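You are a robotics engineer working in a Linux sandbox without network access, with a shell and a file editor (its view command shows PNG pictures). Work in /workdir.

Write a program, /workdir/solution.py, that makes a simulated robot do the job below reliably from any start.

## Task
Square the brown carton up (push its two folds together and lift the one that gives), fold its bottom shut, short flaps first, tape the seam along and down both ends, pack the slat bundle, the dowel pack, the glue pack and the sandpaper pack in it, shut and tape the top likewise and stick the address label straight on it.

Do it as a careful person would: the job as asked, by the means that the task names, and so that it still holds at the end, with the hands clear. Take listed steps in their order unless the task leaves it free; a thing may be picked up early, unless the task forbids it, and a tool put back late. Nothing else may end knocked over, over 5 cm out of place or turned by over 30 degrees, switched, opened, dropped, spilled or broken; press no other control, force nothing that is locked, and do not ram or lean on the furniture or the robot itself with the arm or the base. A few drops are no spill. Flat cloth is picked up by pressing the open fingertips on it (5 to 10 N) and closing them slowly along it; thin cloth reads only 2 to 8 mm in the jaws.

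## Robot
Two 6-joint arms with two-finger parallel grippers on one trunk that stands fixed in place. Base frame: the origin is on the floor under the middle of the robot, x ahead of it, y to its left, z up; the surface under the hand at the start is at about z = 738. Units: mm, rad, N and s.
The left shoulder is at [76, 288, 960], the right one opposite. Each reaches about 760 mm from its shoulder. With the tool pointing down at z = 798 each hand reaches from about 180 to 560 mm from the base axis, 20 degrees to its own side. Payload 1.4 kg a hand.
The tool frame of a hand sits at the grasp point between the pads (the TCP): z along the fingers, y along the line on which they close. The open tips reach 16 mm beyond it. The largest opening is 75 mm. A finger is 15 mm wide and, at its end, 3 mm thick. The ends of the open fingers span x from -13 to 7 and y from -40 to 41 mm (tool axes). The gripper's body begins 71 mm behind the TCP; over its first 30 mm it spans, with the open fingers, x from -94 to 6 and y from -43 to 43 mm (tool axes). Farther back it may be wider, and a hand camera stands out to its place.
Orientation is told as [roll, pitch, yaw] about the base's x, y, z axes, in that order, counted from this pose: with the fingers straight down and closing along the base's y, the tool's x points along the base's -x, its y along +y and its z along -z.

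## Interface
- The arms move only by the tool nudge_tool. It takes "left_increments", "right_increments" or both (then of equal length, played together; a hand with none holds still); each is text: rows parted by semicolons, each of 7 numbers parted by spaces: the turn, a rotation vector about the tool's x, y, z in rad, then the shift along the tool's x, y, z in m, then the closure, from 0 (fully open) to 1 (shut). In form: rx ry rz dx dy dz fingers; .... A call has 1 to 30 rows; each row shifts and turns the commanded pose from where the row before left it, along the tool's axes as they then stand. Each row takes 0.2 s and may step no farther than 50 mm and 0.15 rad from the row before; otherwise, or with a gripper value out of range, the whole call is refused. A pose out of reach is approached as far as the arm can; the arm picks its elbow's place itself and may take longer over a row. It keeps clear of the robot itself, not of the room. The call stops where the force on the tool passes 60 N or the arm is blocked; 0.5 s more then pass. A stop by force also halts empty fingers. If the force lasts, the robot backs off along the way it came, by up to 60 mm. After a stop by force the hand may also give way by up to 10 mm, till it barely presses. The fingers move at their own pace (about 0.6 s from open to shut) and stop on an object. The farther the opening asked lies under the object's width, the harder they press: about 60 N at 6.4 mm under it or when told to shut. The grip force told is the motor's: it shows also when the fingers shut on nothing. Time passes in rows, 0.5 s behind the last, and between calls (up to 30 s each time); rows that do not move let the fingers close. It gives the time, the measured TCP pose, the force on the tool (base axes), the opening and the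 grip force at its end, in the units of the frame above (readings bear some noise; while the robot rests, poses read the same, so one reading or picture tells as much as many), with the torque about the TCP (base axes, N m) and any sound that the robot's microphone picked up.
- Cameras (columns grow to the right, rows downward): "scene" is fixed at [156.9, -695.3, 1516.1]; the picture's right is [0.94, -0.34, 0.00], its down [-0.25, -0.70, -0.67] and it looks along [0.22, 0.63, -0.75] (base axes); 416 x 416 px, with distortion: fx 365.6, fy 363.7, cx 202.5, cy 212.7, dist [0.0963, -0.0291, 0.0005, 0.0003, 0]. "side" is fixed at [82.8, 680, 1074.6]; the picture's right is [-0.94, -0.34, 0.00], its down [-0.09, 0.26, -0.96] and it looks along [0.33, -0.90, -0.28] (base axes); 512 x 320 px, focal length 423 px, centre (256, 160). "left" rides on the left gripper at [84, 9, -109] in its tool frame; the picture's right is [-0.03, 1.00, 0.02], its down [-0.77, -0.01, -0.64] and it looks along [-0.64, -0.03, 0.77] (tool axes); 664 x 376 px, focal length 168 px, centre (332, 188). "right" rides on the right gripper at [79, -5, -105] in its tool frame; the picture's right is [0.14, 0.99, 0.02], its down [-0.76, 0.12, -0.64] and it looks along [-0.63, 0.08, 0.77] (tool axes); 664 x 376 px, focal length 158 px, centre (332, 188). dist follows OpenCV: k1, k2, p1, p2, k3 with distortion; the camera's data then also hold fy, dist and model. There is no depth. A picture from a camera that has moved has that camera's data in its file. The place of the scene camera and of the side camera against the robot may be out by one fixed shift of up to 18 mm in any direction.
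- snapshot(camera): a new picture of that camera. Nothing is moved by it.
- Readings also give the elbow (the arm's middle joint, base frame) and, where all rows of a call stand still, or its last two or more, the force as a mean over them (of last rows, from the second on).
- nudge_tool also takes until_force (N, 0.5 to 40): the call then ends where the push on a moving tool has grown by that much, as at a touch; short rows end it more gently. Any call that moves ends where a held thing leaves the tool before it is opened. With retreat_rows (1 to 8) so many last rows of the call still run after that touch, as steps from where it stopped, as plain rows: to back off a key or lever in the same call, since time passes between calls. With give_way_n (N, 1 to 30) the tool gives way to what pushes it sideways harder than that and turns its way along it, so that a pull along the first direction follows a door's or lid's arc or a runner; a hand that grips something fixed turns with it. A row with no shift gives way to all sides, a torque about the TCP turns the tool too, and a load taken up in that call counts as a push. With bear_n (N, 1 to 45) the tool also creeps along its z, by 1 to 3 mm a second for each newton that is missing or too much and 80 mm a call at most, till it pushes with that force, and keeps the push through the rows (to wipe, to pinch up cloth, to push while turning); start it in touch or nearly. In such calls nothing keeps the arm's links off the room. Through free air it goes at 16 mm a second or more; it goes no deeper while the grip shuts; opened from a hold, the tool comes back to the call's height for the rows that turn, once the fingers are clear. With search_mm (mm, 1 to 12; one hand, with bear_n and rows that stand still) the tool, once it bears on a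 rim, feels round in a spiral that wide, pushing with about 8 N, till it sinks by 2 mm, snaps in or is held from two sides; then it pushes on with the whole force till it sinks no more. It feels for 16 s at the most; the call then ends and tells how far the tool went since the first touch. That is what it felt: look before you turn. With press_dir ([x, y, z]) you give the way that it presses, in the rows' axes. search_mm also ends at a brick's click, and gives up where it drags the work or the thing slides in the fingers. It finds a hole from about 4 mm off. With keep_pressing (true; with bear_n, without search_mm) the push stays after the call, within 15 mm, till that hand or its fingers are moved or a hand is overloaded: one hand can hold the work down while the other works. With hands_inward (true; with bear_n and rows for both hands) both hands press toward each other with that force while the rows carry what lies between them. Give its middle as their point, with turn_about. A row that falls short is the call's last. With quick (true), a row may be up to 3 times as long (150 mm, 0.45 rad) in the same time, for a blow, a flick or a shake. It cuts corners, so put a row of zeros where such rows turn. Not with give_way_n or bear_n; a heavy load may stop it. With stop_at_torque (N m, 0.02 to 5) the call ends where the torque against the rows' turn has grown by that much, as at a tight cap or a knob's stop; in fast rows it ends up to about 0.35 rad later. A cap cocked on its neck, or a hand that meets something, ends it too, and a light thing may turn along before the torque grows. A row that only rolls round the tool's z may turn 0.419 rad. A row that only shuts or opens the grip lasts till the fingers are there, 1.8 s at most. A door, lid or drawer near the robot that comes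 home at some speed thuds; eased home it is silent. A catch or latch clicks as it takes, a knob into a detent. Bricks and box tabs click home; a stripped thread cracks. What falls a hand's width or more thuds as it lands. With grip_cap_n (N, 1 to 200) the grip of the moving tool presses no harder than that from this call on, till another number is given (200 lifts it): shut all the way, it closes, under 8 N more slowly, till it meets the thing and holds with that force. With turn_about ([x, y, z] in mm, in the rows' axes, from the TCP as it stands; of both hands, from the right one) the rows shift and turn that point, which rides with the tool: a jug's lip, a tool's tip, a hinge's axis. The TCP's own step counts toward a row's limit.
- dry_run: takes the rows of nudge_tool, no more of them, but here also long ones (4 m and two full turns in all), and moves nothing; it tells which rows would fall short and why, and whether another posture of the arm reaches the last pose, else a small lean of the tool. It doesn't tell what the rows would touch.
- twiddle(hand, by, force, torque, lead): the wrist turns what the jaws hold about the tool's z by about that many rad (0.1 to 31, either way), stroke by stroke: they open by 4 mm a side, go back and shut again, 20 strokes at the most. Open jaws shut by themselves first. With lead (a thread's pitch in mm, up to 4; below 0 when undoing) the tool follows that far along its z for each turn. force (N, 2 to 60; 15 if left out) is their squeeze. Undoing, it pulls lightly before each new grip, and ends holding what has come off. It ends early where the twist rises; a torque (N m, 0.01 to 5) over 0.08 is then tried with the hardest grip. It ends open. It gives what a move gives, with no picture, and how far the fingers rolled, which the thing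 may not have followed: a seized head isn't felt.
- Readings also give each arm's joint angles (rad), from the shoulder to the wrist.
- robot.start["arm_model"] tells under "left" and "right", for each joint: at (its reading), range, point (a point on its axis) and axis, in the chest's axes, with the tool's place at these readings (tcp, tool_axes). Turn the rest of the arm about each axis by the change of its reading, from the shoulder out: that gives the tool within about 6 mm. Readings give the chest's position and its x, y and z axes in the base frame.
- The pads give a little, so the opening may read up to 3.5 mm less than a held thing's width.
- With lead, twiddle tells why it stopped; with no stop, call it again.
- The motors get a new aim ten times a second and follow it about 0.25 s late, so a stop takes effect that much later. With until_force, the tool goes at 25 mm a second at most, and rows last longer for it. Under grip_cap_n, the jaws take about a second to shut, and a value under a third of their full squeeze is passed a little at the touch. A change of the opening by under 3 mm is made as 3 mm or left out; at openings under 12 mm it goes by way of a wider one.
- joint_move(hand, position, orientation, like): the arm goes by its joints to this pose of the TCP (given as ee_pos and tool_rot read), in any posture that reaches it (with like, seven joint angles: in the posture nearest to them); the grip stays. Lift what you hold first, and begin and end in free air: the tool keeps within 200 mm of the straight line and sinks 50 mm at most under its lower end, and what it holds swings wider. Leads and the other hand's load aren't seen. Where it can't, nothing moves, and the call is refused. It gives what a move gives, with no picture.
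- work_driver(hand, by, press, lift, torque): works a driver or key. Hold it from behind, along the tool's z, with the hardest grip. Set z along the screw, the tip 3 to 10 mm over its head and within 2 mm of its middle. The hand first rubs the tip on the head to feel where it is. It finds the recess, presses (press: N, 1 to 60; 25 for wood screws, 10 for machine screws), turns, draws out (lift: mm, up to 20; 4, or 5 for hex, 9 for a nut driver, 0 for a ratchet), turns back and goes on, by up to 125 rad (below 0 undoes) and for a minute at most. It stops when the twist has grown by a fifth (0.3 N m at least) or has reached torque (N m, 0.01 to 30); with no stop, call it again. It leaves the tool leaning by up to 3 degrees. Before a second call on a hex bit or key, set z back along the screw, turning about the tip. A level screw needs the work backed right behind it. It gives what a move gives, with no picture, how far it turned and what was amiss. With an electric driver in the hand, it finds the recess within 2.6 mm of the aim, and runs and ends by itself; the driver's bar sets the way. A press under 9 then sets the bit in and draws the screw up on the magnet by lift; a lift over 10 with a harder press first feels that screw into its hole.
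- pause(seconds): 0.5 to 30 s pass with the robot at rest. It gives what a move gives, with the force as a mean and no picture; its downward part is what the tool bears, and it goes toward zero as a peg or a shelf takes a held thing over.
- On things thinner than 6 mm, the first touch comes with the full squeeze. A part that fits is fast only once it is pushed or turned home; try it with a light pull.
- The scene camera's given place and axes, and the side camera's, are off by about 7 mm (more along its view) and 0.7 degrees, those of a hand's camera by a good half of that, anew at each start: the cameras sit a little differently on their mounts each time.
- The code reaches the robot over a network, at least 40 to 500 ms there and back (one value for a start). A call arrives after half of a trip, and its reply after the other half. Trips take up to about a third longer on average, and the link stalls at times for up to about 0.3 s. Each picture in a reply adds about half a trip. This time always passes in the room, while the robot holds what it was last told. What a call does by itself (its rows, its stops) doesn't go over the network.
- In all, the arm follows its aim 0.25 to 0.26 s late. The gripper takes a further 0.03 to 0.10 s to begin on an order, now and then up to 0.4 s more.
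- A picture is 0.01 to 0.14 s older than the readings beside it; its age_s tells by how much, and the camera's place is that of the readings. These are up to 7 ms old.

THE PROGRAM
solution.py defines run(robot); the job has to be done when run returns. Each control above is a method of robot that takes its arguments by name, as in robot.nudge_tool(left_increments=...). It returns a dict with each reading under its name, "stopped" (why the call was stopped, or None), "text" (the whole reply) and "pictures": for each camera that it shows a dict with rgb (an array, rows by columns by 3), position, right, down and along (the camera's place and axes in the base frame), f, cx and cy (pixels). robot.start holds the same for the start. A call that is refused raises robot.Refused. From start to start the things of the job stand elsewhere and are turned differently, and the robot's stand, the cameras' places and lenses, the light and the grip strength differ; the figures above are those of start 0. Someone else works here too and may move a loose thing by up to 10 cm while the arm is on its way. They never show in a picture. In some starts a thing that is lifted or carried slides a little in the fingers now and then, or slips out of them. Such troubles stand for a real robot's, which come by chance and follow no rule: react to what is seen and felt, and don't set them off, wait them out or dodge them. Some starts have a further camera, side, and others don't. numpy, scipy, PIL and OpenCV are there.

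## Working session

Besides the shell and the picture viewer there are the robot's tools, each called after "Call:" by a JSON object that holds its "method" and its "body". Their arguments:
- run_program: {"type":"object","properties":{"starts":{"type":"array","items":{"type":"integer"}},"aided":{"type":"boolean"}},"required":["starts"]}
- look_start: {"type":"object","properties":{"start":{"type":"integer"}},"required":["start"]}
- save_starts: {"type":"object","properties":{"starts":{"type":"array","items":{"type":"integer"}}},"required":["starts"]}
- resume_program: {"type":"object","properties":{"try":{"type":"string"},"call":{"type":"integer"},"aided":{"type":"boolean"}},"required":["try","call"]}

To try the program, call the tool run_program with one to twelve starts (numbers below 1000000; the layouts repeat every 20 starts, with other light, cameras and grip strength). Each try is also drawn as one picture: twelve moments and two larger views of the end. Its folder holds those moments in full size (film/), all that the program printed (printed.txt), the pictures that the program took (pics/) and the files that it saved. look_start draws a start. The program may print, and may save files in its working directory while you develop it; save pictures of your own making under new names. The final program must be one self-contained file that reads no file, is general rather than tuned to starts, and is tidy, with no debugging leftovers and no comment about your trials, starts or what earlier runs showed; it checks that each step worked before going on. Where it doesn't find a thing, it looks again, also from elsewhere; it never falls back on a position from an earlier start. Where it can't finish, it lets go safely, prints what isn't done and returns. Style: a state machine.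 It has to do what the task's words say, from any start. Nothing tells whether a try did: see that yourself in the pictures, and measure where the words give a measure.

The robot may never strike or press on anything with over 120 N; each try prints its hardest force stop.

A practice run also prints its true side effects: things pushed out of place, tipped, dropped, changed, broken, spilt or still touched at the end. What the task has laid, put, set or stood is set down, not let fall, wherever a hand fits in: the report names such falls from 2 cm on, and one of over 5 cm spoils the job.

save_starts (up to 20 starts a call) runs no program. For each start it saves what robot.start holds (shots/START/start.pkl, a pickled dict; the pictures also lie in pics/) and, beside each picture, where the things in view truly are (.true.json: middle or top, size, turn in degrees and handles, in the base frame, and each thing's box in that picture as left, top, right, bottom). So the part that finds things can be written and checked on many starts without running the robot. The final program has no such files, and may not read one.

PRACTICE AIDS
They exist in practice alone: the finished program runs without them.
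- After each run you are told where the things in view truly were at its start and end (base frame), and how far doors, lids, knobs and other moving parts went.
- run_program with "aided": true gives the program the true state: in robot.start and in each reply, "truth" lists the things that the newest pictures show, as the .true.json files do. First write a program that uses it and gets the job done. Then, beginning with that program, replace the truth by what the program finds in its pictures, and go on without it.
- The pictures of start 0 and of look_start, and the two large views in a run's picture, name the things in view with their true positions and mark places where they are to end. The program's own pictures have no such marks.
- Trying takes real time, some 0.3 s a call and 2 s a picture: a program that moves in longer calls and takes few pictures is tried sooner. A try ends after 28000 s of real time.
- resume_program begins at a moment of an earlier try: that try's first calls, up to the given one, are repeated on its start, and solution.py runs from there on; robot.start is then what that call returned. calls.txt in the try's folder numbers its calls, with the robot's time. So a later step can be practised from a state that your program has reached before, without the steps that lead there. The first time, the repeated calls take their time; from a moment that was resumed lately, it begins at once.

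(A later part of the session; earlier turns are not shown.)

Call:
{"method": "run_program", "body": {"starts": [10,11,12,13,14,15,16,17,18,19], "aided": true}}

```text
start 10: the program ran to its end; ended at 44 s after 30 calls; force stops 0; side effects: none; picture: runs/049_start10/film.png
truly, at the start (base frame, mm): brown carton middle [406.0, -7.0, 736.0], turned -103.0 degrees; slat bundle middle [471.0, 188.0, 746.0], turned -24.0 degrees; brown carton inside top [362.0, 2.0, 822.0], turned -103.0 degrees; dowel pack middle [700.0, 215.0, 750.0], turned -110.0 degrees; glue pack middle [446.0, 395.0, 752.0], turned -4.0 degrees; sandpaper pack middle [502.0, 303.0, 746.0], turned -26.0 degrees; address label middle [609.0, -264.0, 809.0], turned -83.0 degrees; red tape gun middle [394.0, -423.0, 763.0], turned 23.0 degrees; brown carton left bottom flap middle [326.0, 47.0, 743.0], turned to 0.0 degrees (shut 90.0, open 0.0); brown carton left wall middle [413.0, 27.0, 743.0], turned to 2.0 degrees (shut 90.0, open 0.0); brown carton front bottom flap middle [314.0, 13.0, 736.0], turned to 0.0 degrees (shut 90.0, open 0.0); brown carton right top flap middle [448.0, -227.0, 739.0], turned to -0.0 degrees (shut 90.0, open 0.0); brown carton right wall middle [360.0, -208.0, 739.0], turned to 2.0 degrees (shut 90.0, open 0.0); brown carton back top flap middle [460.0, -194.0, 746.0], turned to 0.0 degrees (shut 90.0, open 0.0); brown carton back wall middle [368.0, -173.0, 746.0], turned to 178.0 degrees (shut 90.0, open 0.0); brown carton right bottom flap middle [273.0, -188.0, 739.0], turned to -0.0 degrees (shut 90.0, open 0.0)
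truly, at the end (base frame, mm): brown carton middle [406.0, -7.0, 736.0], turned -103.0 degrees; slat bundle middle [471.0, 188.0, 746.0], turned -24.0 degrees; brown carton inside top [362.0, 2.0, 822.0], turned -103.0 degrees; dowel pack middle [700.0, 215.0, 750.0], turned -110.0 degrees; glue pack middle [446.0, 395.0, 752.0], turned -4.0 degrees; sandpaper pack middle [502.0, 303.0, 746.0], turned -26.0 degrees; address label middle [609.0, -264.0, 809.0], turned -83.0 degrees; brown carton back bottom flap middle [276.0, -152.0, 746.0], turned to 0.0 degrees (shut 90.0, open 0.0); brown carton back wall middle [368.0, -173.0, 746.0], turned to 178.0 degrees (shut 90.0, open 0.0); brown carton left bottom flap middle [326.0, 47.0, 743.0], turned to 0.0 degrees (shut 90.0, open 0.0); brown carton front bottom flap middle [314.0, 13.0, 736.0], turned to 0.0 degrees (shut 90.0, open 0.0); red tape gun middle [394.0, -423.0, 763.0], turned 23.0 degrees; brown carton back top flap middle [460.0, -194.0, 746.0], turned to 0.0 degrees (shut 90.0, open 0.0); brown carton left wall middle [413.0, 27.0, 743.0], turned to 2.0 degrees (shut 90.0, open 0.0); brown carton front top flap middle [497.0, -28.0, 736.0], turned to 0.0 degrees (shut 90.0, open 0.0); brown carton left top flap middle [501.0, 7.0, 743.0], turned to 0.0 degrees (shut 90.0, open 0.0)
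truly, parts that move: brown carton left bottom flap turns from 90 (shut) to 0 (open) degrees: 0 at the start, 0 to 0 on the way, 0 at the end; brown carton left wall turns from 90 (shut) to 0 (open) degrees: 2 at the start, 2 to 2 on the way, 2 at the end; brown carton front bottom flap turns from 90 (shut) to 0 (open) degrees: 0 at the start, 0 to 0 on the way, 0 at the end; brown carton right top flap turns from 90 (shut) to 0 (open) degrees: -0 at the start, -0 to -0 on the way, -0 at the end; brown carton right wall turns from 90 (shut) to 0 (open) degrees: 2 at the start, 2 to 2 on the way, 2 at the end; brown carton back top flap turns from 90 (shut) to 0 (open) degrees: 0 at the start, 0 to 0 on the way, 0 at the end; brown carton back wall turns from 90 (shut) to 0 (open) degrees: 178 at the start, 178 to 178 on the way, 178 at the end; brown carton right bottom flap turns from 90 (shut) to 0 (open) degrees: -0 at the start, -0 to -0 on the way, -0 at the end

start 11: the program ran to its end; ended at 42 s after 30 calls; force stops 0; side effects: none; picture: runs/049_start11/film.png
truly, at the start (base frame, mm): brown carton middle [355.0, -125.0, 747.0], turned -74.0 degrees; slat bundle middle [339.0, 62.0, 757.0], turned 10.0 degrees; brown carton inside top [312.0, -137.0, 834.0], turned -74.0 degrees; dowel pack middle [491.0, 251.0, 761.0], turned 164.0 degrees; glue pack middle [354.0, 172.0, 762.0], turned -174.0 degrees; sandpaper pack middle [606.0, 200.0, 757.0], turned 120.0 degrees; address label middle [635.0, -484.0, 821.0], turned -101.0 degrees; brown carton back bottom flap middle [311.0, -314.0, 757.0], turned to 0.0 degrees (shut 90.0, open 0.0); brown carton back wall middle [401.0, -288.0, 757.0], turned to 178.0 degrees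 (shut 90.0, open 0.0); brown carton front bottom flap middle [264.0, -150.0, 747.0], turned to 0.0 degrees (shut 90.0, open 0.0); brown carton left bottom flap middle [258.0, -116.0, 754.0], turned to 0.0 degrees (shut 90.0, open 0.0); brown carton left wall middle [345.0, -91.0, 754.0], turned to 2.0 degrees (shut 90.0, open 0.0); brown carton back top flap middle [491.0, -262.0, 757.0], turned to 0.0 degrees (shut 90.0, open 0.0); brown carton front top flap middle [445.0, -99.0, 747.0], turned to 0.0 degrees (shut 90.0, open 0.0); brown carton right top flap middle [497.0, -297.0, 750.0], turned to -0.0 degrees (shut 90.0, open 0.0); brown carton left top flap middle [431.0, -66.0, 754.0], turned to 0.0 degrees (shut 90.0, open 0.0)
truly, at the end (base frame, mm): brown carton middle [355.0, -125.0, 747.0], turned -74.0 degrees; slat bundle middle [339.0, 62.0, 757.0], turned 10.0 degrees; brown carton inside top [312.0, -137.0, 834.0], turned -74.0 degrees; dowel pack middle [491.0, 251.0, 761.0], turned 164.0 degrees; glue pack middle [354.0, 172.0, 762.0], turned -174.0 degrees; sandpaper pack middle [606.0, 200.0, 757.0], turned 120.0 degrees; address label middle [635.0, -484.0, 821.0], turned -101.0 degrees; brown carton back bottom flap middle [311.0, -314.0, 757.0], turned to 0.0 degrees (shut 90.0, open 0.0); brown carton front bottom flap middle [264.0, -150.0, 747.0], turned to 0.0 degrees (shut 90.0, open 0.0); brown carton left bottom flap middle [258.0, -116.0, 754.0], turned to 0.0 degrees (shut 90.0, open 0.0); brown carton back wall middle [401.0, -288.0, 757.0], turned to 178.0 degrees (shut 90.0, open 0.0); brown carton left wall middle [345.0, -91.0, 754.0], turned to 2.0 degrees (shut 90.0, open 0.0); brown carton back top flap middle [491.0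, -262.0, 757.0], turned to 0.0 degrees (shut 90.0, open 0.0); brown carton front top flap middle [445.0, -99.0, 747.0], turned to 0.0 degrees (shut 90.0, open 0.0); brown carton left top flap middle [431.0, -66.0, 754.0], turned to 0.0 degrees (shut 90.0, open 0.0); brown carton right top flap middle [497.0, -297.0, 750.0], turned to -0.0 degrees (shut 90.0, open 0.0)
truly, parts that move: brown carton back bottom flap turns from 90 (shut) to 0 (open) degrees: 0 at the start, 0 to 0 on the way, 0 at the end; brown carton back wall turns from 90 (shut) to 0 (open) degrees: 178 at the start, 178 to 178 on the way, 178 at the end; brown carton front bottom flap turns from 90 (shut) to 0 (open) degrees: 0 at the start, 0 to 0 on the way, 0 at the end; brown carton left bottom flap turns from 90 (shut) to 0 (open) degrees: 0 at the start, 0 to 0 on the way, 0 at the end; brown carton left wall turns from 90 (shut) to 0 (open) degrees: 2 at the start, 2 to 2 on the way, 2 at the end; brown carton back top flap turns from 90 (shut) to 0 (open) degrees: 0 at the start, 0 to 0 on the way, 0 at the end; brown carton front top flap turns from 90 (shut) to 0 (open) degrees: 0 at the start, 0 to 0 on the way, 0 at the end; brown carton right top flap turns from 90 (shut) to 0 (open) degrees: -0 at the start, -0 to -0 on the way, -0 at the end

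start 12: the program ran to its end; ended at 55 s after 30 calls; force stops 0; side effects: none; picture: runs/049_start12/film.png
truly, at the start (base frame, mm): brown carton middle [439.0, -19.0, 733.0], turned -77.0 degrees; slat bundle middle [536.0, 250.0, 743.0], turned 13.0 degrees; brown carton inside top [395.0, -29.0, 819.0], turned -77.0 degrees; dowel pack middle [442.0, 365.0, 747.0], turned 151.0 degrees; glue pack middle [664.0, 61.0, 748.0], turned -7.0 degrees; sandpaper pack middle [597.0, 364.0, 743.0], turned -3.0 degrees; address label middle [686.0, -184.0, 806.0], turned -77.0 degrees; brown carton front bottom flap middle [347.0, -40.0, 733.0], turned to 0.0 degrees (shut 90.0, open 0.0); brown carton left bottom flap middle [343.0, -5.0, 740.0], turned to 0.0 degrees (shut 90.0, open 0.0); brown carton back bottom flap middle [385.0, -206.0, 742.0], turned to 0.0 degrees (shut 90.0, open 0.0); brown carton left wall middle [431.0, 15.0, 740.0], turned to 2.0 degrees (shut 90.0, open 0.0); brown carton right bottom flap middle [397.0, -239.0, 736.0], turned to -0.0 degrees (shut 90.0, open 0.0); brown carton back wall middle [477.0, -185.0, 742.0], turned to 178.0 degrees (shut 90.0, open 0.0); brown carton right wall middle [485.0, -220.0, 736.0], turned to 2.0 degrees (shut 90.0, open 0.0); brown carton left top flap middle [518.0, 35.0, 740.0], turned to 0.0 degrees (shut 90.0, open 0.0); brown carton front top flap middle [530.0, 2.0, 733.0], turned to 0.0 degrees (shut 90.0, open 0.0)
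truly, at the end (base frame, mm): brown carton middle [439.0, -19.0, 733.0], turned -77.0 degrees; slat bundle middle [536.0, 250.0, 743.0], turned 13.0 degrees; brown carton inside top [395.0, -29.0, 819.0], turned -77.0 degrees; dowel pack middle [442.0, 365.0, 747.0], turned 151.0 degrees; glue pack middle [664.0, 61.0, 748.0], turned -7.0 degrees; sandpaper pack middle [597.0, 364.0, 743.0], turned -3.0 degrees; address label middle [686.0, -184.0, 806.0], turned -77.0 degrees; brown carton back bottom flap middle [385.0, -206.0, 742.0], turned to 0.0 degrees (shut 90.0, open 0.0); brown carton right bottom flap middle [397.0, -239.0, 736.0], turned to -0.0 degrees (shut 90.0, open 0.0); brown carton front bottom flap middle [347.0, -40.0, 733.0], turned to 0.0 degrees (shut 90.0, open 0.0); brown carton left bottom flap middle [343.0, -5.0, 740.0], turned to 0.0 degrees (shut 90.0, open 0.0); brown carton back wall middle [477.0, -185.0, 742.0], turned to 178.0 degrees (shut 90.0, open 0.0); brown carton right wall middle [485.0, -220.0, 736.0], turned to 2.0 degrees (shut 90.0, open 0.0); brown carton left wall middle [431.0, 15.0, 740.0], turned to 2.0 degrees (shut 90.0, open 0.0); brown carton back top flap middle [568.0, -164.0, 742.0], turned to 0.0 degrees (shut 90.0, open 0.0); brown carton left top flap middle [518.0, 35.0, 740.0], turned to 0.0 degrees (shut 90.0, open 0.0)
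truly, parts that move: brown carton front bottom flap turns from 90 (shut) to 0 (open) degrees: 0 at the start, 0 to 0 on the way, 0 at the end; brown carton left bottom flap turns from 90 (shut) to 0 (open) degrees: 0 at the start, 0 to 0 on the way, 0 at the end; brown carton back bottom flap turns from 90 (shut) to 0 (open) degrees: 0 at the start, 0 to 0 on the way, 0 at the end; brown carton left wall turns from 90 (shut) to 0 (open) degrees: 2 at the start, 2 to 2 on the way, 2 at the end; brown carton right bottom flap turns from 90 (shut) to 0 (open) degrees: -0 at the start, -0 to -0 on the way, -0 at the end; brown carton back wall turns from 90 (shut) to 0 (open) degrees: 178 at the start, 178 to 178 on the way, 178 at the end; brown carton right wall turns from 90 (shut) to 0 (open) degrees: 2 at the start, 2 to 2 on the way, 2 at the end; brown carton left top flap turns from 90 (shut) to 0 (open) degrees: 0 at the start, 0 to 0 on the way, 0 at the end

start 13: the program ran to its end; ended at 52 s after 30 calls; force stops 0; side effects: none; picture: runs/049_start13/film.png
truly, at the start (base frame, mm): brown carton middle [299.0, 36.0, 735.0], turned -75.0 degrees; slat bundle middle [320.0, 224.0, 745.0], turned -179.0 degrees; brown carton inside top [256.0, 24.0, 822.0], turned -75.0 degrees; dowel pack middle [406.0, 337.0, 749.0], turned 55.0 degrees; glue pack middle [229.0, 300.0, 750.0], turned -175.0 degrees; sandpaper pack middle [494.0, 159.0, 745.0], turned -137.0 degrees; address label middle [542.0, -211.0, 808.0], turned -91.0 degrees; brown carton left top flap middle [377.0, 94.0, 742.0], turned to 0.0 degrees (shut 90.0, open 0.0); brown carton front bottom flap middle [209.0, 11.0, 735.0], turned to 0.0 degrees (shut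 90.0, open 0.0); brown carton left wall middle [290.0, 70.0, 742.0], turned to 2.0 degrees (shut 90.0, open 0.0); brown carton left bottom flap middle [203.0, 46.0, 742.0], turned to 0.0 degrees (shut 90.0, open 0.0); brown carton back bottom flap middle [254.0, -153.0, 745.0], turned to 0.0 degrees (shut 90.0, open 0.0); brown carton back wall middle [344.0, -128.0, 745.0], turned to 178.0 degrees (shut 90.0, open 0.0); brown carton front top flap middle [390.0, 61.0, 735.0], turned to 0.0 degrees (shut 90.0, open 0.0); brown carton right bottom flap middle [267.0, -186.0, 738.0], turned to -0.0 degrees (shut 90.0, open 0.0); brown carton right wall middle [353.0, -162.0, 738.0], turned to 2.0 degrees (shut 90.0, open 0.0)
truly, at the end (base frame, mm): brown carton middle [299.0, 36.0, 735.0], turned -75.0 degrees; slat bundle middle [320.0, 224.0, 745.0], turned -179.0 degrees; brown carton inside top [256.0, 24.0, 822.0], turned -75.0 degrees; dowel pack middle [406.0, 337.0, 749.0], turned 55.0 degrees; glue pack middle [229.0, 300.0, 750.0], turned -175.0 degrees; sandpaper pack middle [494.0, 159.0, 745.0], turned -137.0 degrees; address label middle [542.0, -211.0, 808.0], turned -91.0 degrees; brown carton right bottom flap middle [267.0, -186.0, 738.0], turned to -0.0 degrees (shut 90.0, open 0.0); brown carton back bottom flap middle [254.0, -153.0, 745.0], turned to 0.0 degrees (shut 90.0, open 0.0); brown carton right wall middle [353.0, -162.0, 738.0], turned to 2.0 degrees (shut 90.0, open 0.0); brown carton back wall middle [344.0, -128.0, 745.0], turned to 178.0 degrees (shut 90.0, open 0.0); brown carton left wall middle [290.0, 70.0, 742.0], turned to 2.0 degrees (shut 90.0, open 0.0); brown carton left bottom flap middle [203.0, 46.0, 742.0], turned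 to 0.0 degrees (shut 90.0, open 0.0); brown carton left top flap middle [377.0, 94.0, 742.0], turned to 0.0 degrees (shut 90.0, open 0.0); brown carton front bottom flap middle [209.0, 11.0, 735.0], turned to 0.0 degrees (shut 90.0, open 0.0); red tape gun middle [388.0, -417.0, 762.0], turned 33.0 degrees
truly, parts that move: brown carton left top flap turns from 90 (shut) to 0 (open) degrees: 0 at the start, 0 to 0 on the way, 0 at the end; brown carton front bottom flap turns from 90 (shut) to 0 (open) degrees: 0 at the start, 0 to 0 on the way, 0 at the end; brown carton left wall turns from 90 (shut) to 0 (open) degrees: 2 at the start, 2 to 2 on the way, 2 at the end; brown carton left bottom flap turns from 90 (shut) to 0 (open) degrees: 0 at the start, 0 to 0 on the way, 0 at the end; brown carton back bottom flap turns from 90 (shut) to 0 (open) degrees: 0 at the start, 0 to 0 on the way, 0 at the end; brown carton back wall turns from 90 (shut) to 0 (open) degrees: 178 at the start, 178 to 178 on the way, 178 at the end; brown carton front top flap turns from 90 (shut) to 0 (open) degrees: 0 at the start, 0 to 0 on the way, 0 at the end; brown carton right bottom flap turns from 90 (shut) to 0 (open) degrees: -0 at the start, -0 to -0 on the way, -0 at the end

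start 14: the program ran to its end; ended at 40 s after 30 calls; force stops 0; side effects: none; picture: runs/049_start14/film.png
truly, at the start (base frame, mm): brown carton middle [249.0, -142.0, 735.0], turned -121.0 degrees; slat bundle middle [428.0, 175.0, 745.0], turned 142.0 degrees; brown carton inside top [211.0, -120.0, 822.0], turned -121.0 degrees; dowel pack middle [444.0, -17.0, 749.0], turned -74.0 degrees; glue pack middle [581.0, -81.0, 750.0], turned -62.0 degrees; sandpaper pack middle [413.0, -267.0, 745.0], turned -138.0 degrees; address label middle [254.0, -546.0, 809.0], turned -121.0 degrees; brown carton back top flap middle [244.0, -336.0, 745.0], turned to 0.0 degrees (shut 90.0, open 0.0); label feeder middle [277.0, -559.0, 771.0], turned -121.0 degrees; brown carton back wall middle [163.0, -289.0, 745.0], turned to 178.0 degrees (shut 90.0, open 0.0); carton leaflet middle [605.0, -393.0, 866.0], turned -121.0 degrees; brown carton front top flap middle [330.0, -190.0, 735.0], turned to 0.0 degrees (shut 90.0, open 0.0); brown carton left top flap middle [345.0, -158.0, 742.0], turned to 0.0 degrees (shut 90.0, open 0.0); brown carton left wall middle [267.0, -112.0, 742.0], turned to 2.0 degrees (shut 90.0, open 0.0); brown carton back bottom flap middle [82.0, -241.0, 745.0], turned to 0.0 degrees (shut 90.0, open 0.0); red tape gun middle [36.0, -530.0, 763.0], turned -53.0 degrees
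truly, at the end (base frame, mm): brown carton middle [249.0, -142.0, 735.0], turned -121.0 degrees; slat bundle middle [428.0, 175.0, 745.0], turned 142.0 degrees; brown carton inside top [211.0, -120.0, 822.0], turned -121.0 degrees; dowel pack middle [444.0, -17.0, 749.0], turned -74.0 degrees; glue pack middle [581.0, -81.0, 750.0], turned -62.0 degrees; sandpaper pack middle [413.0, -267.0, 745.0], turned -138.0 degrees; address label middle [254.0, -546.0, 809.0], turned -121.0 degrees; brown carton back wall middle [163.0, -289.0, 745.0], turned to 178.0 degrees (shut 90.0, open 0.0); brown carton back top flap middle [244.0, -336.0, 745.0], turned to 0.0 degrees (shut 90.0, open 0.0); brown carton back bottom flap middle [82.0, -241.0, 745.0], turned to 0.0 degrees (shut 90.0, open 0.0); brown carton left wall middle [267.0, -112.0, 742.0], turned to 2.0 degrees (shut 90.0, open 0.0); brown carton front top flap middle [330.0, -190.0, 735.0], turned to 0.0 degrees (shut 90.0, open 0.0); brown carton front bottom flap middle [168.0, -95.0, 735.0], turned to 0.0 degrees (shut 90.0, open 0.0); brown carton left top flap middle [345.0, -158.0, 742.0], turned to 0.0 degrees (shut 90.0, open 0.0); brown carton left bottom flap middle [190.0, -66.0, 742.0], turned to 0.0 degrees (shut 90.0, open 0.0); label feeder middle [277.0, -559.0, 771.0], turned -121.0 degrees
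truly, parts that move: brown carton back top flap turns from 90 (shut) to 0 (open) degrees: 0 at the start, 0 to 0 on the way, 0 at the end; brown carton back wall turns from 90 (shut) to 0 (open) degrees: 178 at the start, 178 to 178 on the way, 178 at the end; brown carton front top flap turns from 90 (shut) to 0 (open) degrees: 0 at the start, 0 to 0 on the way, 0 at the end; brown carton left top flap turns from 90 (shut) to 0 (open) degrees: 0 at the start, 0 to 0 on the way, 0 at the end; brown carton left wall turns from 90 (shut) to 0 (open) degrees: 2 at the start, 2 to 2 on the way, 2 at the end; brown carton back bottom flap turns from 90 (shut) to 0 (open) degrees: 0 at the start, 0 to 0 on the way, 0 at the end; brown carton left bottom flap turns from 90 (shut) to 0 (open) degrees: 0 at the start, 0 to 0 on the way, 0 at the end; brown carton front bottom flap turns from 90 (shut) to 0 (open) degrees: 0 at the start, 0 to 0 on the way, 0 at the end

start 15: the program ran to its end; ended at 54 s after 30 calls; force stops 0; side effects: none; picture: runs/049_start15/film.png
truly, at the start (base frame, mm): brown carton middle [359.0, -124.0, 743.0], turned -95.0 degrees; slat bundle middle [432.0, 63.0, 753.0], turned 157.0 degrees; brown carton inside top [314.0, -120.0, 829.0], turned -95.0 degrees; dowel pack middle [409.0, 261.0, 758.0], turned -146.0 degrees; glue pack middle [562.0, 162.0, 759.0], turned -159.0 degrees; sandpaper pack middle [557.0, -165.0, 754.0], turned 106.0 degrees; address label middle [516.0, -497.0, 816.0], turned -103.0 degrees; brown carton back wall middle [343.0, -293.0, 753.0], turned to 178.0 degrees (shut 90.0, open 0.0); brown carton back bottom flap middle [249.0, -285.0, 753.0], turned to 0.0 degrees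 (shut 90.0, open 0.0); brown carton back top flap middle [436.0, -302.0, 753.0], turned to 0.0 degrees (shut 90.0, open 0.0); brown carton front bottom flap middle [265.0, -116.0, 743.0], turned to 0.0 degrees (shut 90.0, open 0.0); brown carton left wall middle [362.0, -89.0, 750.0], turned to 2.0 degrees (shut 90.0, open 0.0); brown carton left bottom flap middle [272.0, -81.0, 750.0], turned to 0.0 degrees (shut 90.0, open 0.0); brown carton front top flap middle [452.0, -133.0, 743.0], turned to 0.0 degrees (shut 90.0, open 0.0); brown carton left top flap middle [451.0, -97.0, 750.0], turned to 0.0 degrees (shut 90.0, open 0.0); red tape gun middle [297.0, -519.0, 770.0], turned 33.0 degrees
truly, at the end (base frame, mm): brown carton middle [359.0, -124.0, 743.0], turned -95.0 degrees; slat bundle middle [432.0, 63.0, 753.0], turned 157.0 degrees; brown carton inside top [314.0, -120.0, 829.0], turned -95.0 degrees; dowel pack middle [409.0, 261.0, 758.0], turned -146.0 degrees; glue pack middle [562.0, 162.0, 759.0], turned -159.0 degrees; sandpaper pack middle [557.0, -165.0, 754.0], turned 106.0 degrees; address label middle [516.0, -497.0, 816.0], turned -103.0 degrees; brown carton back bottom flap middle [249.0, -285.0, 753.0], turned to 0.0 degrees (shut 90.0, open 0.0); brown carton back wall middle [343.0, -293.0, 753.0], turned to 178.0 degrees (shut 90.0, open 0.0); brown carton front bottom flap middle [265.0, -116.0, 743.0], turned to 0.0 degrees (shut 90.0, open 0.0); brown carton left bottom flap middle [272.0, -81.0, 750.0], turned to 0.0 degrees (shut 90.0, open 0.0); brown carton left wall middle [362.0, -89.0, 750.0], turned to 2.0 degrees (shut 90.0, open 0.0); brown carton back top flap middle [436.0, -302.0, 753.0], turned to 0.0 degrees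 (shut 90.0, open 0.0); red tape gun middle [297.0, -519.0, 770.0], turned 33.0 degrees; brown carton front top flap middle [452.0, -133.0, 743.0], turned to 0.0 degrees (shut 90.0, open 0.0); brown carton left top flap middle [451.0, -97.0, 750.0], turned to 0.0 degrees (shut 90.0, open 0.0)
truly, parts that move: brown carton back wall turns from 90 (shut) to 0 (open) degrees: 178 at the start, 178 to 178 on the way, 178 at the end; brown carton back bottom flap turns from 90 (shut) to 0 (open) degrees: 0 at the start, 0 to 0 on the way, 0 at the end; brown carton back top flap turns from 90 (shut) to 0 (open) degrees: 0 at the start, 0 to 0 on the way, 0 at the end; brown carton front bottom flap turns from 90 (shut) to 0 (open) degrees: 0 at the start, 0 to 0 on the way, 0 at the end; brown carton left wall turns from 90 (shut) to 0 (open) degrees: 2 at the start, 2 to 2 on the way, 2 at the end; brown carton left bottom flap turns from 90 (shut) to 0 (open) degrees: 0 at the start, 0 to 0 on the way, 0 at the end; brown carton front top flap turns from 90 (shut) to 0 (open) degrees: 0 at the start, 0 to 0 on the way, 0 at the end; brown carton left top flap turns from 90 (shut) to 0 (open) degrees: 0 at the start, 0 to 0 on the way, 0 at the end

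start 16: the program ran to its end; ended at 45 s after 30 calls; force stops 0; side effects: none; picture: runs/049_start16/film.png
truly, at the start (base frame, mm): brown carton middle [458.0, 64.0, 751.0], turned -84.0 degrees; slat bundle middle [666.0, 217.0, 761.0], turned 110.0 degrees; brown carton inside top [413.0, 60.0, 838.0], turned -84.0 degrees; dowel pack middle [344.0, 250.0, 764.0], turned -29.0 degrees; glue pack middle [313.0, 464.0, 765.0], turned 139.0 degrees; sandpaper pack middle [551.0, 298.0, 761.0], turned 119.0 degrees; address label middle [631.0, -311.0, 824.0], turned -101.0 degrees; brown carton back bottom flap middle [381.0, -114.0, 761.0], turned to 0.0 degrees (shut 90.0, open 0.0); brown carton front bottom flap middle [364.0, 55.0, 751.0], turned to 0.0 degrees (shut 90.0, open 0.0); brown carton left bottom flap middle [365.0, 90.0, 758.0], turned to 0.0 degrees (shut 90.0, open 0.0); brown carton left wall middle [454.0, 99.0, 758.0], turned to 2.0 degrees (shut 90.0, open 0.0); brown carton back wall middle [474.0, -105.0, 761.0], turned to 178.0 degrees (shut 90.0, open 0.0); brown carton left top flap middle [544.0, 108.0, 758.0], turned to 0.0 degrees (shut 90.0, open 0.0); brown carton front top flap middle [551.0, 73.0, 751.0], turned to 0.0 degrees (shut 90.0, open 0.0); brown carton back top flap middle [568.0, -96.0, 761.0], turned to 0.0 degrees (shut 90.0, open 0.0); red tape gun middle [417.0, -335.0, 778.0], turned -16.0 degrees
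truly, at the end (base frame, mm): brown carton middle [458.0, 64.0, 751.0], turned -84.0 degrees; slat bundle middle [666.0, 217.0, 761.0], turned 110.0 degrees; brown carton inside top [413.0, 60.0, 838.0], turned -84.0 degrees; dowel pack middle [344.0, 250.0, 764.0], turned -29.0 degrees; glue pack middle [313.0, 464.0, 765.0], turned 139.0 degrees; sandpaper pack middle [551.0, 298.0, 761.0], turned 119.0 degrees; address label middle [631.0, -311.0, 824.0], turned -101.0 degrees; brown carton back bottom flap middle [381.0, -114.0, 761.0], turned to 0.0 degrees (shut 90.0, open 0.0); brown carton left bottom flap middle [365.0, 90.0, 758.0], turned to 0.0 degrees (shut 90.0, open 0.0); red tape gun middle [417.0, -335.0, 778.0], turned -16.0 degrees; brown carton front bottom flap middle [364.0, 55.0, 751.0], turned to 0.0 degrees (shut 90.0, open 0.0); brown carton left wall middle [454.0, 99.0, 758.0], turned to 2.0 degrees (shut 90.0, open 0.0); brown carton back wall middle [474.0, -105.0, 761.0], turned to 178.0 degrees (shut 90.0, open 0.0); brown carton left top flap middle [544.0, 108.0, 758.0], turned to 0.0 degrees (shut 90.0, open 0.0); brown carton front top flap middle [551.0, 73.0, 751.0], turned to 0.0 degrees (shut 90.0, open 0.0); brown carton back top flap middle [568.0, -96.0, 761.0], turned to 0.0 degrees (shut 90.0, open 0.0)
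truly, parts that move: brown carton back bottom flap turns from 90 (shut) to 0 (open) degrees: 0 at the start, 0 to 0 on the way, 0 at the end; brown carton front bottom flap turns from 90 (shut) to 0 (open) degrees: 0 at the start, 0 to 0 on the way, 0 at the end; brown carton left bottom flap turns from 90 (shut) to 0 (open) degrees: 0 at the start, 0 to 0 on the way, 0 at the end; brown carton left wall turns from 90 (shut) to 0 (open) degrees: 2 at the start, 2 to 2 on the way, 2 at the end; brown carton back wall turns from 90 (shut) to 0 (open) degrees: 178 at the start, 178 to 178 on the way, 178 at the end; brown carton left top flap turns from 90 (shut) to 0 (open) degrees: 0 at the start, 0 to 0 on the way, 0 at the end; brown carton front top flap turns from 90 (shut) to 0 (open) degrees: 0 at the start, 0 to 0 on the way, 0 at the end; brown carton back top flap turns from 90 (shut) to 0 (open) degrees: 0 at the start, 0 to 0 on the way, 0 at the end

start 17: the program ran to its end; ended at 47 s after 30 calls; force stops 0; side effects: none; picture: runs/049_start17/film.png
truly, at the start (base frame, mm): brown carton middle [328.0, -128.0, 739.0], turned -101.0 degrees; slat bundle middle [381.0, 73.0, 749.0], turned -28.0 degrees; brown carton inside top [284.0, -119.0, 825.0], turned -101.0 degrees; dowel pack middle [304.0, 264.0, 753.0], turned 119.0 degrees; glue pack middle [447.0, 250.0, 754.0], turned 8.0 degrees; sandpaper pack middle [579.0, -128.0, 749.0], turned 39.0 degrees; address label middle [467.0, -507.0, 812.0], turned -101.0 degrees; brown carton front top flap middle [420.0, -146.0, 739.0], turned to 0.0 degrees (shut 90.0, open 0.0); brown carton back top flap middle [387.0, -312.0, 749.0], turned to 0.0 degrees (shut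 90.0, open 0.0); brown carton left top flap middle [423.0, -111.0, 746.0], turned to 0.0 degrees (shut 90.0, open 0.0); brown carton back wall middle [295.0, -294.0, 749.0], turned to 178.0 degrees (shut 90.0, open 0.0); brown carton left wall middle [334.0, -93.0, 746.0], turned to 2.0 degrees (shut 90.0, open 0.0); brown carton left bottom flap middle [246.0, -76.0, 746.0], turned to 0.0 degrees (shut 90.0, open 0.0); brown carton front bottom flap middle [236.0, -109.0, 739.0], turned to 0.0 degrees (shut 90.0, open 0.0); brown carton back bottom flap middle [203.0, -276.0, 749.0], turned to 0.0 degrees (shut 90.0, open 0.0); label feeder middle [492.0, -512.0, 774.0], turned -101.0 degrees
truly, at the end (base frame, mm): brown carton middle [328.0, -128.0, 739.0], turned -101.0 degrees; slat bundle middle [381.0, 73.0, 749.0], turned -28.0 degrees; brown carton inside top [284.0, -119.0, 825.0], turned -101.0 degrees; dowel pack middle [304.0, 264.0, 753.0], turned 119.0 degrees; glue pack middle [447.0, 250.0, 754.0], turned 8.0 degrees; sandpaper pack middle [579.0, -128.0, 749.0], turned 39.0 degrees; address label middle [467.0, -507.0, 812.0], turned -101.0 degrees; brown carton back bottom flap middle [203.0, -276.0, 749.0], turned to 0.0 degrees (shut 90.0, open 0.0); brown carton back wall middle [295.0, -294.0, 749.0], turned to 178.0 degrees (shut 90.0, open 0.0); brown carton front bottom flap middle [236.0, -109.0, 739.0], turned to 0.0 degrees (shut 90.0, open 0.0); brown carton left bottom flap middle [246.0, -76.0, 746.0], turned to 0.0 degrees (shut 90.0, open 0.0); brown carton back top flap middle [387.0, -312.0, 749.0], turned to 0.0 degrees (shut 90.0, open 0.0); brown carton left wall middle [334.0, -93.0, 746.0], turned to 2.0 degrees (shut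 90.0, open 0.0); brown carton front top flap middle [420.0, -146.0, 739.0], turned to 0.0 degrees (shut 90.0, open 0.0); brown carton left top flap middle [423.0, -111.0, 746.0], turned to 0.0 degrees (shut 90.0, open 0.0); red tape gun middle [268.0, -546.0, 766.0], turned -18.0 degrees
truly, parts that move: brown carton front top flap turns from 90 (shut) to 0 (open) degrees: 0 at the start, 0 to 0 on the way, 0 at the end; brown carton back top flap turns from 90 (shut) to 0 (open) degrees: 0 at the start, 0 to 0 on the way, 0 at the end; brown carton left top flap turns from 90 (shut) to 0 (open) degrees: 0 at the start, 0 to 0 on the way, 0 at the end; brown carton back wall turns from 90 (shut) to 0 (open) degrees: 178 at the start, 178 to 178 on the way, 178 at the end; brown carton left wall turns from 90 (shut) to 0 (open) degrees: 2 at the start, 2 to 2 on the way, 2 at the end; brown carton left bottom flap turns from 90 (shut) to 0 (open) degrees: 0 at the start, 0 to 0 on the way, 0 at the end; brown carton front bottom flap turns from 90 (shut) to 0 (open) degrees: 0 at the start, 0 to 0 on the way, 0 at the end; brown carton back bottom flap turns from 90 (shut) to 0 (open) degrees: 0 at the start, 0 to 0 on the way, 0 at the end

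start 18: the program ran to its end; ended at 46 s after 30 calls; force stops 0; side effects: none; picture: runs/049_start18/film.png
truly, at the start (base frame, mm): brown carton middle [313.0, -82.0, 738.0], turned -69.0 degrees; slat bundle middle [371.0, 151.0, 747.0], turned -11.0 degrees; brown carton inside top [271.0, -98.0, 824.0], turned -69.0 degrees; dowel pack middle [588.0, 211.0, 752.0], turned 19.0 degrees; glue pack middle [579.0, -119.0, 753.0], turned 175.0 degrees; sandpaper pack middle [370.0, 251.0, 748.0], turned -121.0 degrees; address label middle [584.0, -389.0, 811.0], turned -97.0 degrees; brown carton back wall middle [375.0, -240.0, 747.0], turned to 178.0 degrees (shut 90.0, open 0.0); brown carton back bottom flap middle [288.0, -274.0, 747.0], turned to 0.0 degrees (shut 90.0, open 0.0); brown carton back top flap middle [462.0, -206.0, 747.0], turned to 0.0 degrees (shut 90.0, open 0.0); brown carton right top flap middle [471.0, -240.0, 741.0], turned to -0.0 degrees (shut 90.0, open 0.0); brown carton left wall middle [300.0, -49.0, 744.0], turned to 2.0 degrees (shut 90.0, open 0.0); brown carton front bottom flap middle [226.0, -116.0, 738.0], turned to 0.0 degrees (shut 90.0, open 0.0); brown carton front top flap middle [400.0, -48.0, 738.0], turned to 0.0 degrees (shut 90.0, open 0.0); brown carton left bottom flap middle [216.0, -82.0, 744.0], turned to 0.0 degrees (shut 90.0, open 0.0); brown carton left top flap middle [384.0, -16.0, 744.0], turned to 0.0 degrees (shut 90.0, open 0.0)
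truly, at the end (base frame, mm): brown carton middle [313.0, -82.0, 738.0], turned -69.0 degrees; slat bundle middle [371.0, 151.0, 747.0], turned -11.0 degrees; brown carton inside top [271.0, -98.0, 824.0], turned -69.0 degrees; dowel pack middle [588.0, 211.0, 752.0], turned 19.0 degrees; glue pack middle [579.0, -119.0, 753.0], turned 175.0 degrees; sandpaper pack middle [370.0, 251.0, 748.0], turned -121.0 degrees; address label middle [584.0, -389.0, 811.0], turned -97.0 degrees; brown carton back bottom flap middle [288.0, -274.0, 747.0], turned to 0.0 degrees (shut 90.0, open 0.0); brown carton front bottom flap middle [226.0, -116.0, 738.0], turned to 0.0 degrees (shut 90.0, open 0.0); brown carton left bottom flap middle [216.0, -82.0, 744.0], turned to 0.0 degrees (shut 90.0, open 0.0); brown carton back wall middle [375.0, -240.0, 747.0], turned to 178.0 degrees (shut 90.0, open 0.0); brown carton left wall middle [300.0, -49.0, 744.0], turned to 2.0 degrees (shut 90.0, open 0.0); brown carton back top flap middle [462.0, -206.0, 747.0], turned to 0.0 degrees (shut 90.0, open 0.0); brown carton right top flap middle [471.0, -240.0, 741.0], turned to -0.0 degrees (shut 90.0, open 0.0); brown carton front top flap middle [400.0, -48.0, 738.0], turned to 0.0 degrees (shut 90.0, open 0.0); red tape gun middle [329.0, -494.0, 765.0], turned 8.0 degrees
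truly, parts that move: brown carton back wall turns from 90 (shut) to 0 (open) degrees: 178 at the start, 178 to 178 on the way, 178 at the end; brown carton back bottom flap turns from 90 (shut) to 0 (open) degrees: 0 at the start, 0 to 0 on the way, 0 at the end; brown carton back top flap turns from 90 (shut) to 0 (open) degrees: 0 at the start, 0 to 0 on the way, 0 at the end; brown carton right top flap turns from 90 (shut) to 0 (open) degrees: -0 at the start, -0 to -0 on the way, -0 at the end; brown carton left wall turns from 90 (shut) to 0 (open) degrees: 2 at the start, 2 to 2 on the way, 2 at the end; brown carton front bottom flap turns from 90 (shut) to 0 (open) degrees: 0 at the start, 0 to 0 on the way, 0 at the end; brown carton front top flap turns from 90 (shut) to 0 (open) degrees: 0 at the start, 0 to 0 on the way, 0 at the end; brown carton left bottom flap turns from 90 (shut) to 0 (open) degrees: 0 at the start, 0 to 0 on the way, 0 at the end

start 19: the program ran to its end; ended at 51 s after 30 calls; force stops 0; side effects: none; picture: runs/049_start19/film.png
truly, at the start (base frame, mm): slat bundle middle [285.0, 339.0, 754.0], turned -148.0 degrees; brown carton inside top [390.0, 158.0, 830.0], turned -98.0 degrees; dowel pack middle [636.0, 142.0, 757.0], turned 73.0 degrees; glue pack middle [547.0, 465.0, 758.0], turned -42.0 degrees; sandpaper pack middle [363.0, 555.0, 754.0], turned 48.0 degrees; address label middle [639.0, -67.0, 817.0], turned -91.0 degrees; red tape gun middle [572.0, -297.0, 771.0], turned 37.0 degrees; brown carton right bottom flap middle [317.0, -39.0, 747.0], turned to -0.0 degrees (shut 90.0, open 0.0); brown carton right wall middle [406.0, -51.0, 747.0], turned to 2.0 degrees (shut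 90.0, open 0.0); brown carton right top flap middle [495.0, -63.0, 747.0], turned to -0.0 degrees (shut 90.0, open 0.0); brown carton back bottom flap middle [318.0, -3.0, 754.0], turned to 0.0 degrees (shut 90.0, open 0.0); brown carton back wall middle [411.0, -16.0, 754.0], turned to 178.0 degrees (shut 90.0, open 0.0); brown carton back top flap middle [504.0, -29.0, 754.0], turned to 0.0 degrees (shut 90.0, open 0.0); brown carton left bottom flap middle [350.0, 199.0, 751.0], turned to 0.0 degrees (shut 90.0, open 0.0)
truly, at the end (base frame, mm): slat bundle middle [285.0, 339.0, 754.0], turned -148.0 degrees; brown carton inside top [390.0, 158.0, 830.0], turned -98.0 degrees; dowel pack middle [636.0, 142.0, 757.0], turned 73.0 degrees; glue pack middle [547.0, 465.0, 758.0], turned -42.0 degrees; sandpaper pack middle [363.0, 555.0, 754.0], turned 48.0 degrees; address label middle [639.0, -67.0, 817.0], turned -91.0 degrees; brown carton left bottom flap middle [350.0, 199.0, 751.0], turned to 0.0 degrees (shut 90.0, open 0.0); brown carton front bottom flap middle [341.0, 165.0, 744.0], turned to 0.0 degrees (shut 90.0, open 0.0); brown carton right bottom flap middle [317.0, -39.0, 747.0], turned to -0.0 degrees (shut 90.0, open 0.0); brown carton left wall middle [439.0, 187.0, 751.0], turned to 2.0 degrees (shut 90.0, open 0.0); brown carton back bottom flap middle [318.0, -3.0, 754.0], turned to 0.0 degrees (shut 90.0, open 0.0); brown carton right wall middle [406.0, -51.0, 747.0], turned to 2.0 degrees (shut 90.0, open 0.0); brown carton back wall middle [411.0, -16.0, 754.0], turned to 178.0 degrees (shut 90.0, open 0.0); brown carton right top flap middle [495.0, -63.0, 747.0], turned to -0.0 degrees (shut 90.0, open 0.0); brown carton left top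 flap middle [528.0, 174.0, 751.0], turned to 0.0 degrees (shut 90.0, open 0.0); brown carton front top flap middle [527.0, 139.0, 744.0], turned to 0.0 degrees (shut 90.0, open 0.0)
truly, parts that move: brown carton right bottom flap turns from 90 (shut) to 0 (open) degrees: -0 at the start, -0 to -0 on the way, -0 at the end; brown carton right wall turns from 90 (shut) to 0 (open) degrees: 2 at the start, 2 to 2 on the way, 2 at the end; brown carton right top flap turns from 90 (shut) to 0 (open) degrees: -0 at the start, -0 to -0 on the way, -0 at the end; brown carton back bottom flap turns from 90 (shut) to 0 (open) degrees: 0 at the start, 0 to 0 on the way, 0 at the end; brown carton back wall turns from 90 (shut) to 0 (open) degrees: 178 at the start, 178 to 178 on the way, 178 at the end; brown carton back top flap turns from 90 (shut) to 0 (open) degrees: 0 at the start, 0 to 0 on the way, 0 at the end; brown carton left bottom flap turns from 90 (shut) to 0 (open) degrees: 0 at the start, 0 to 0 on the way, 0 at the end; brown carton left wall turns from 90 (shut) to 0 (open) degrees: 2 at the start, 2 to 2 on the way, 2 at the end
```

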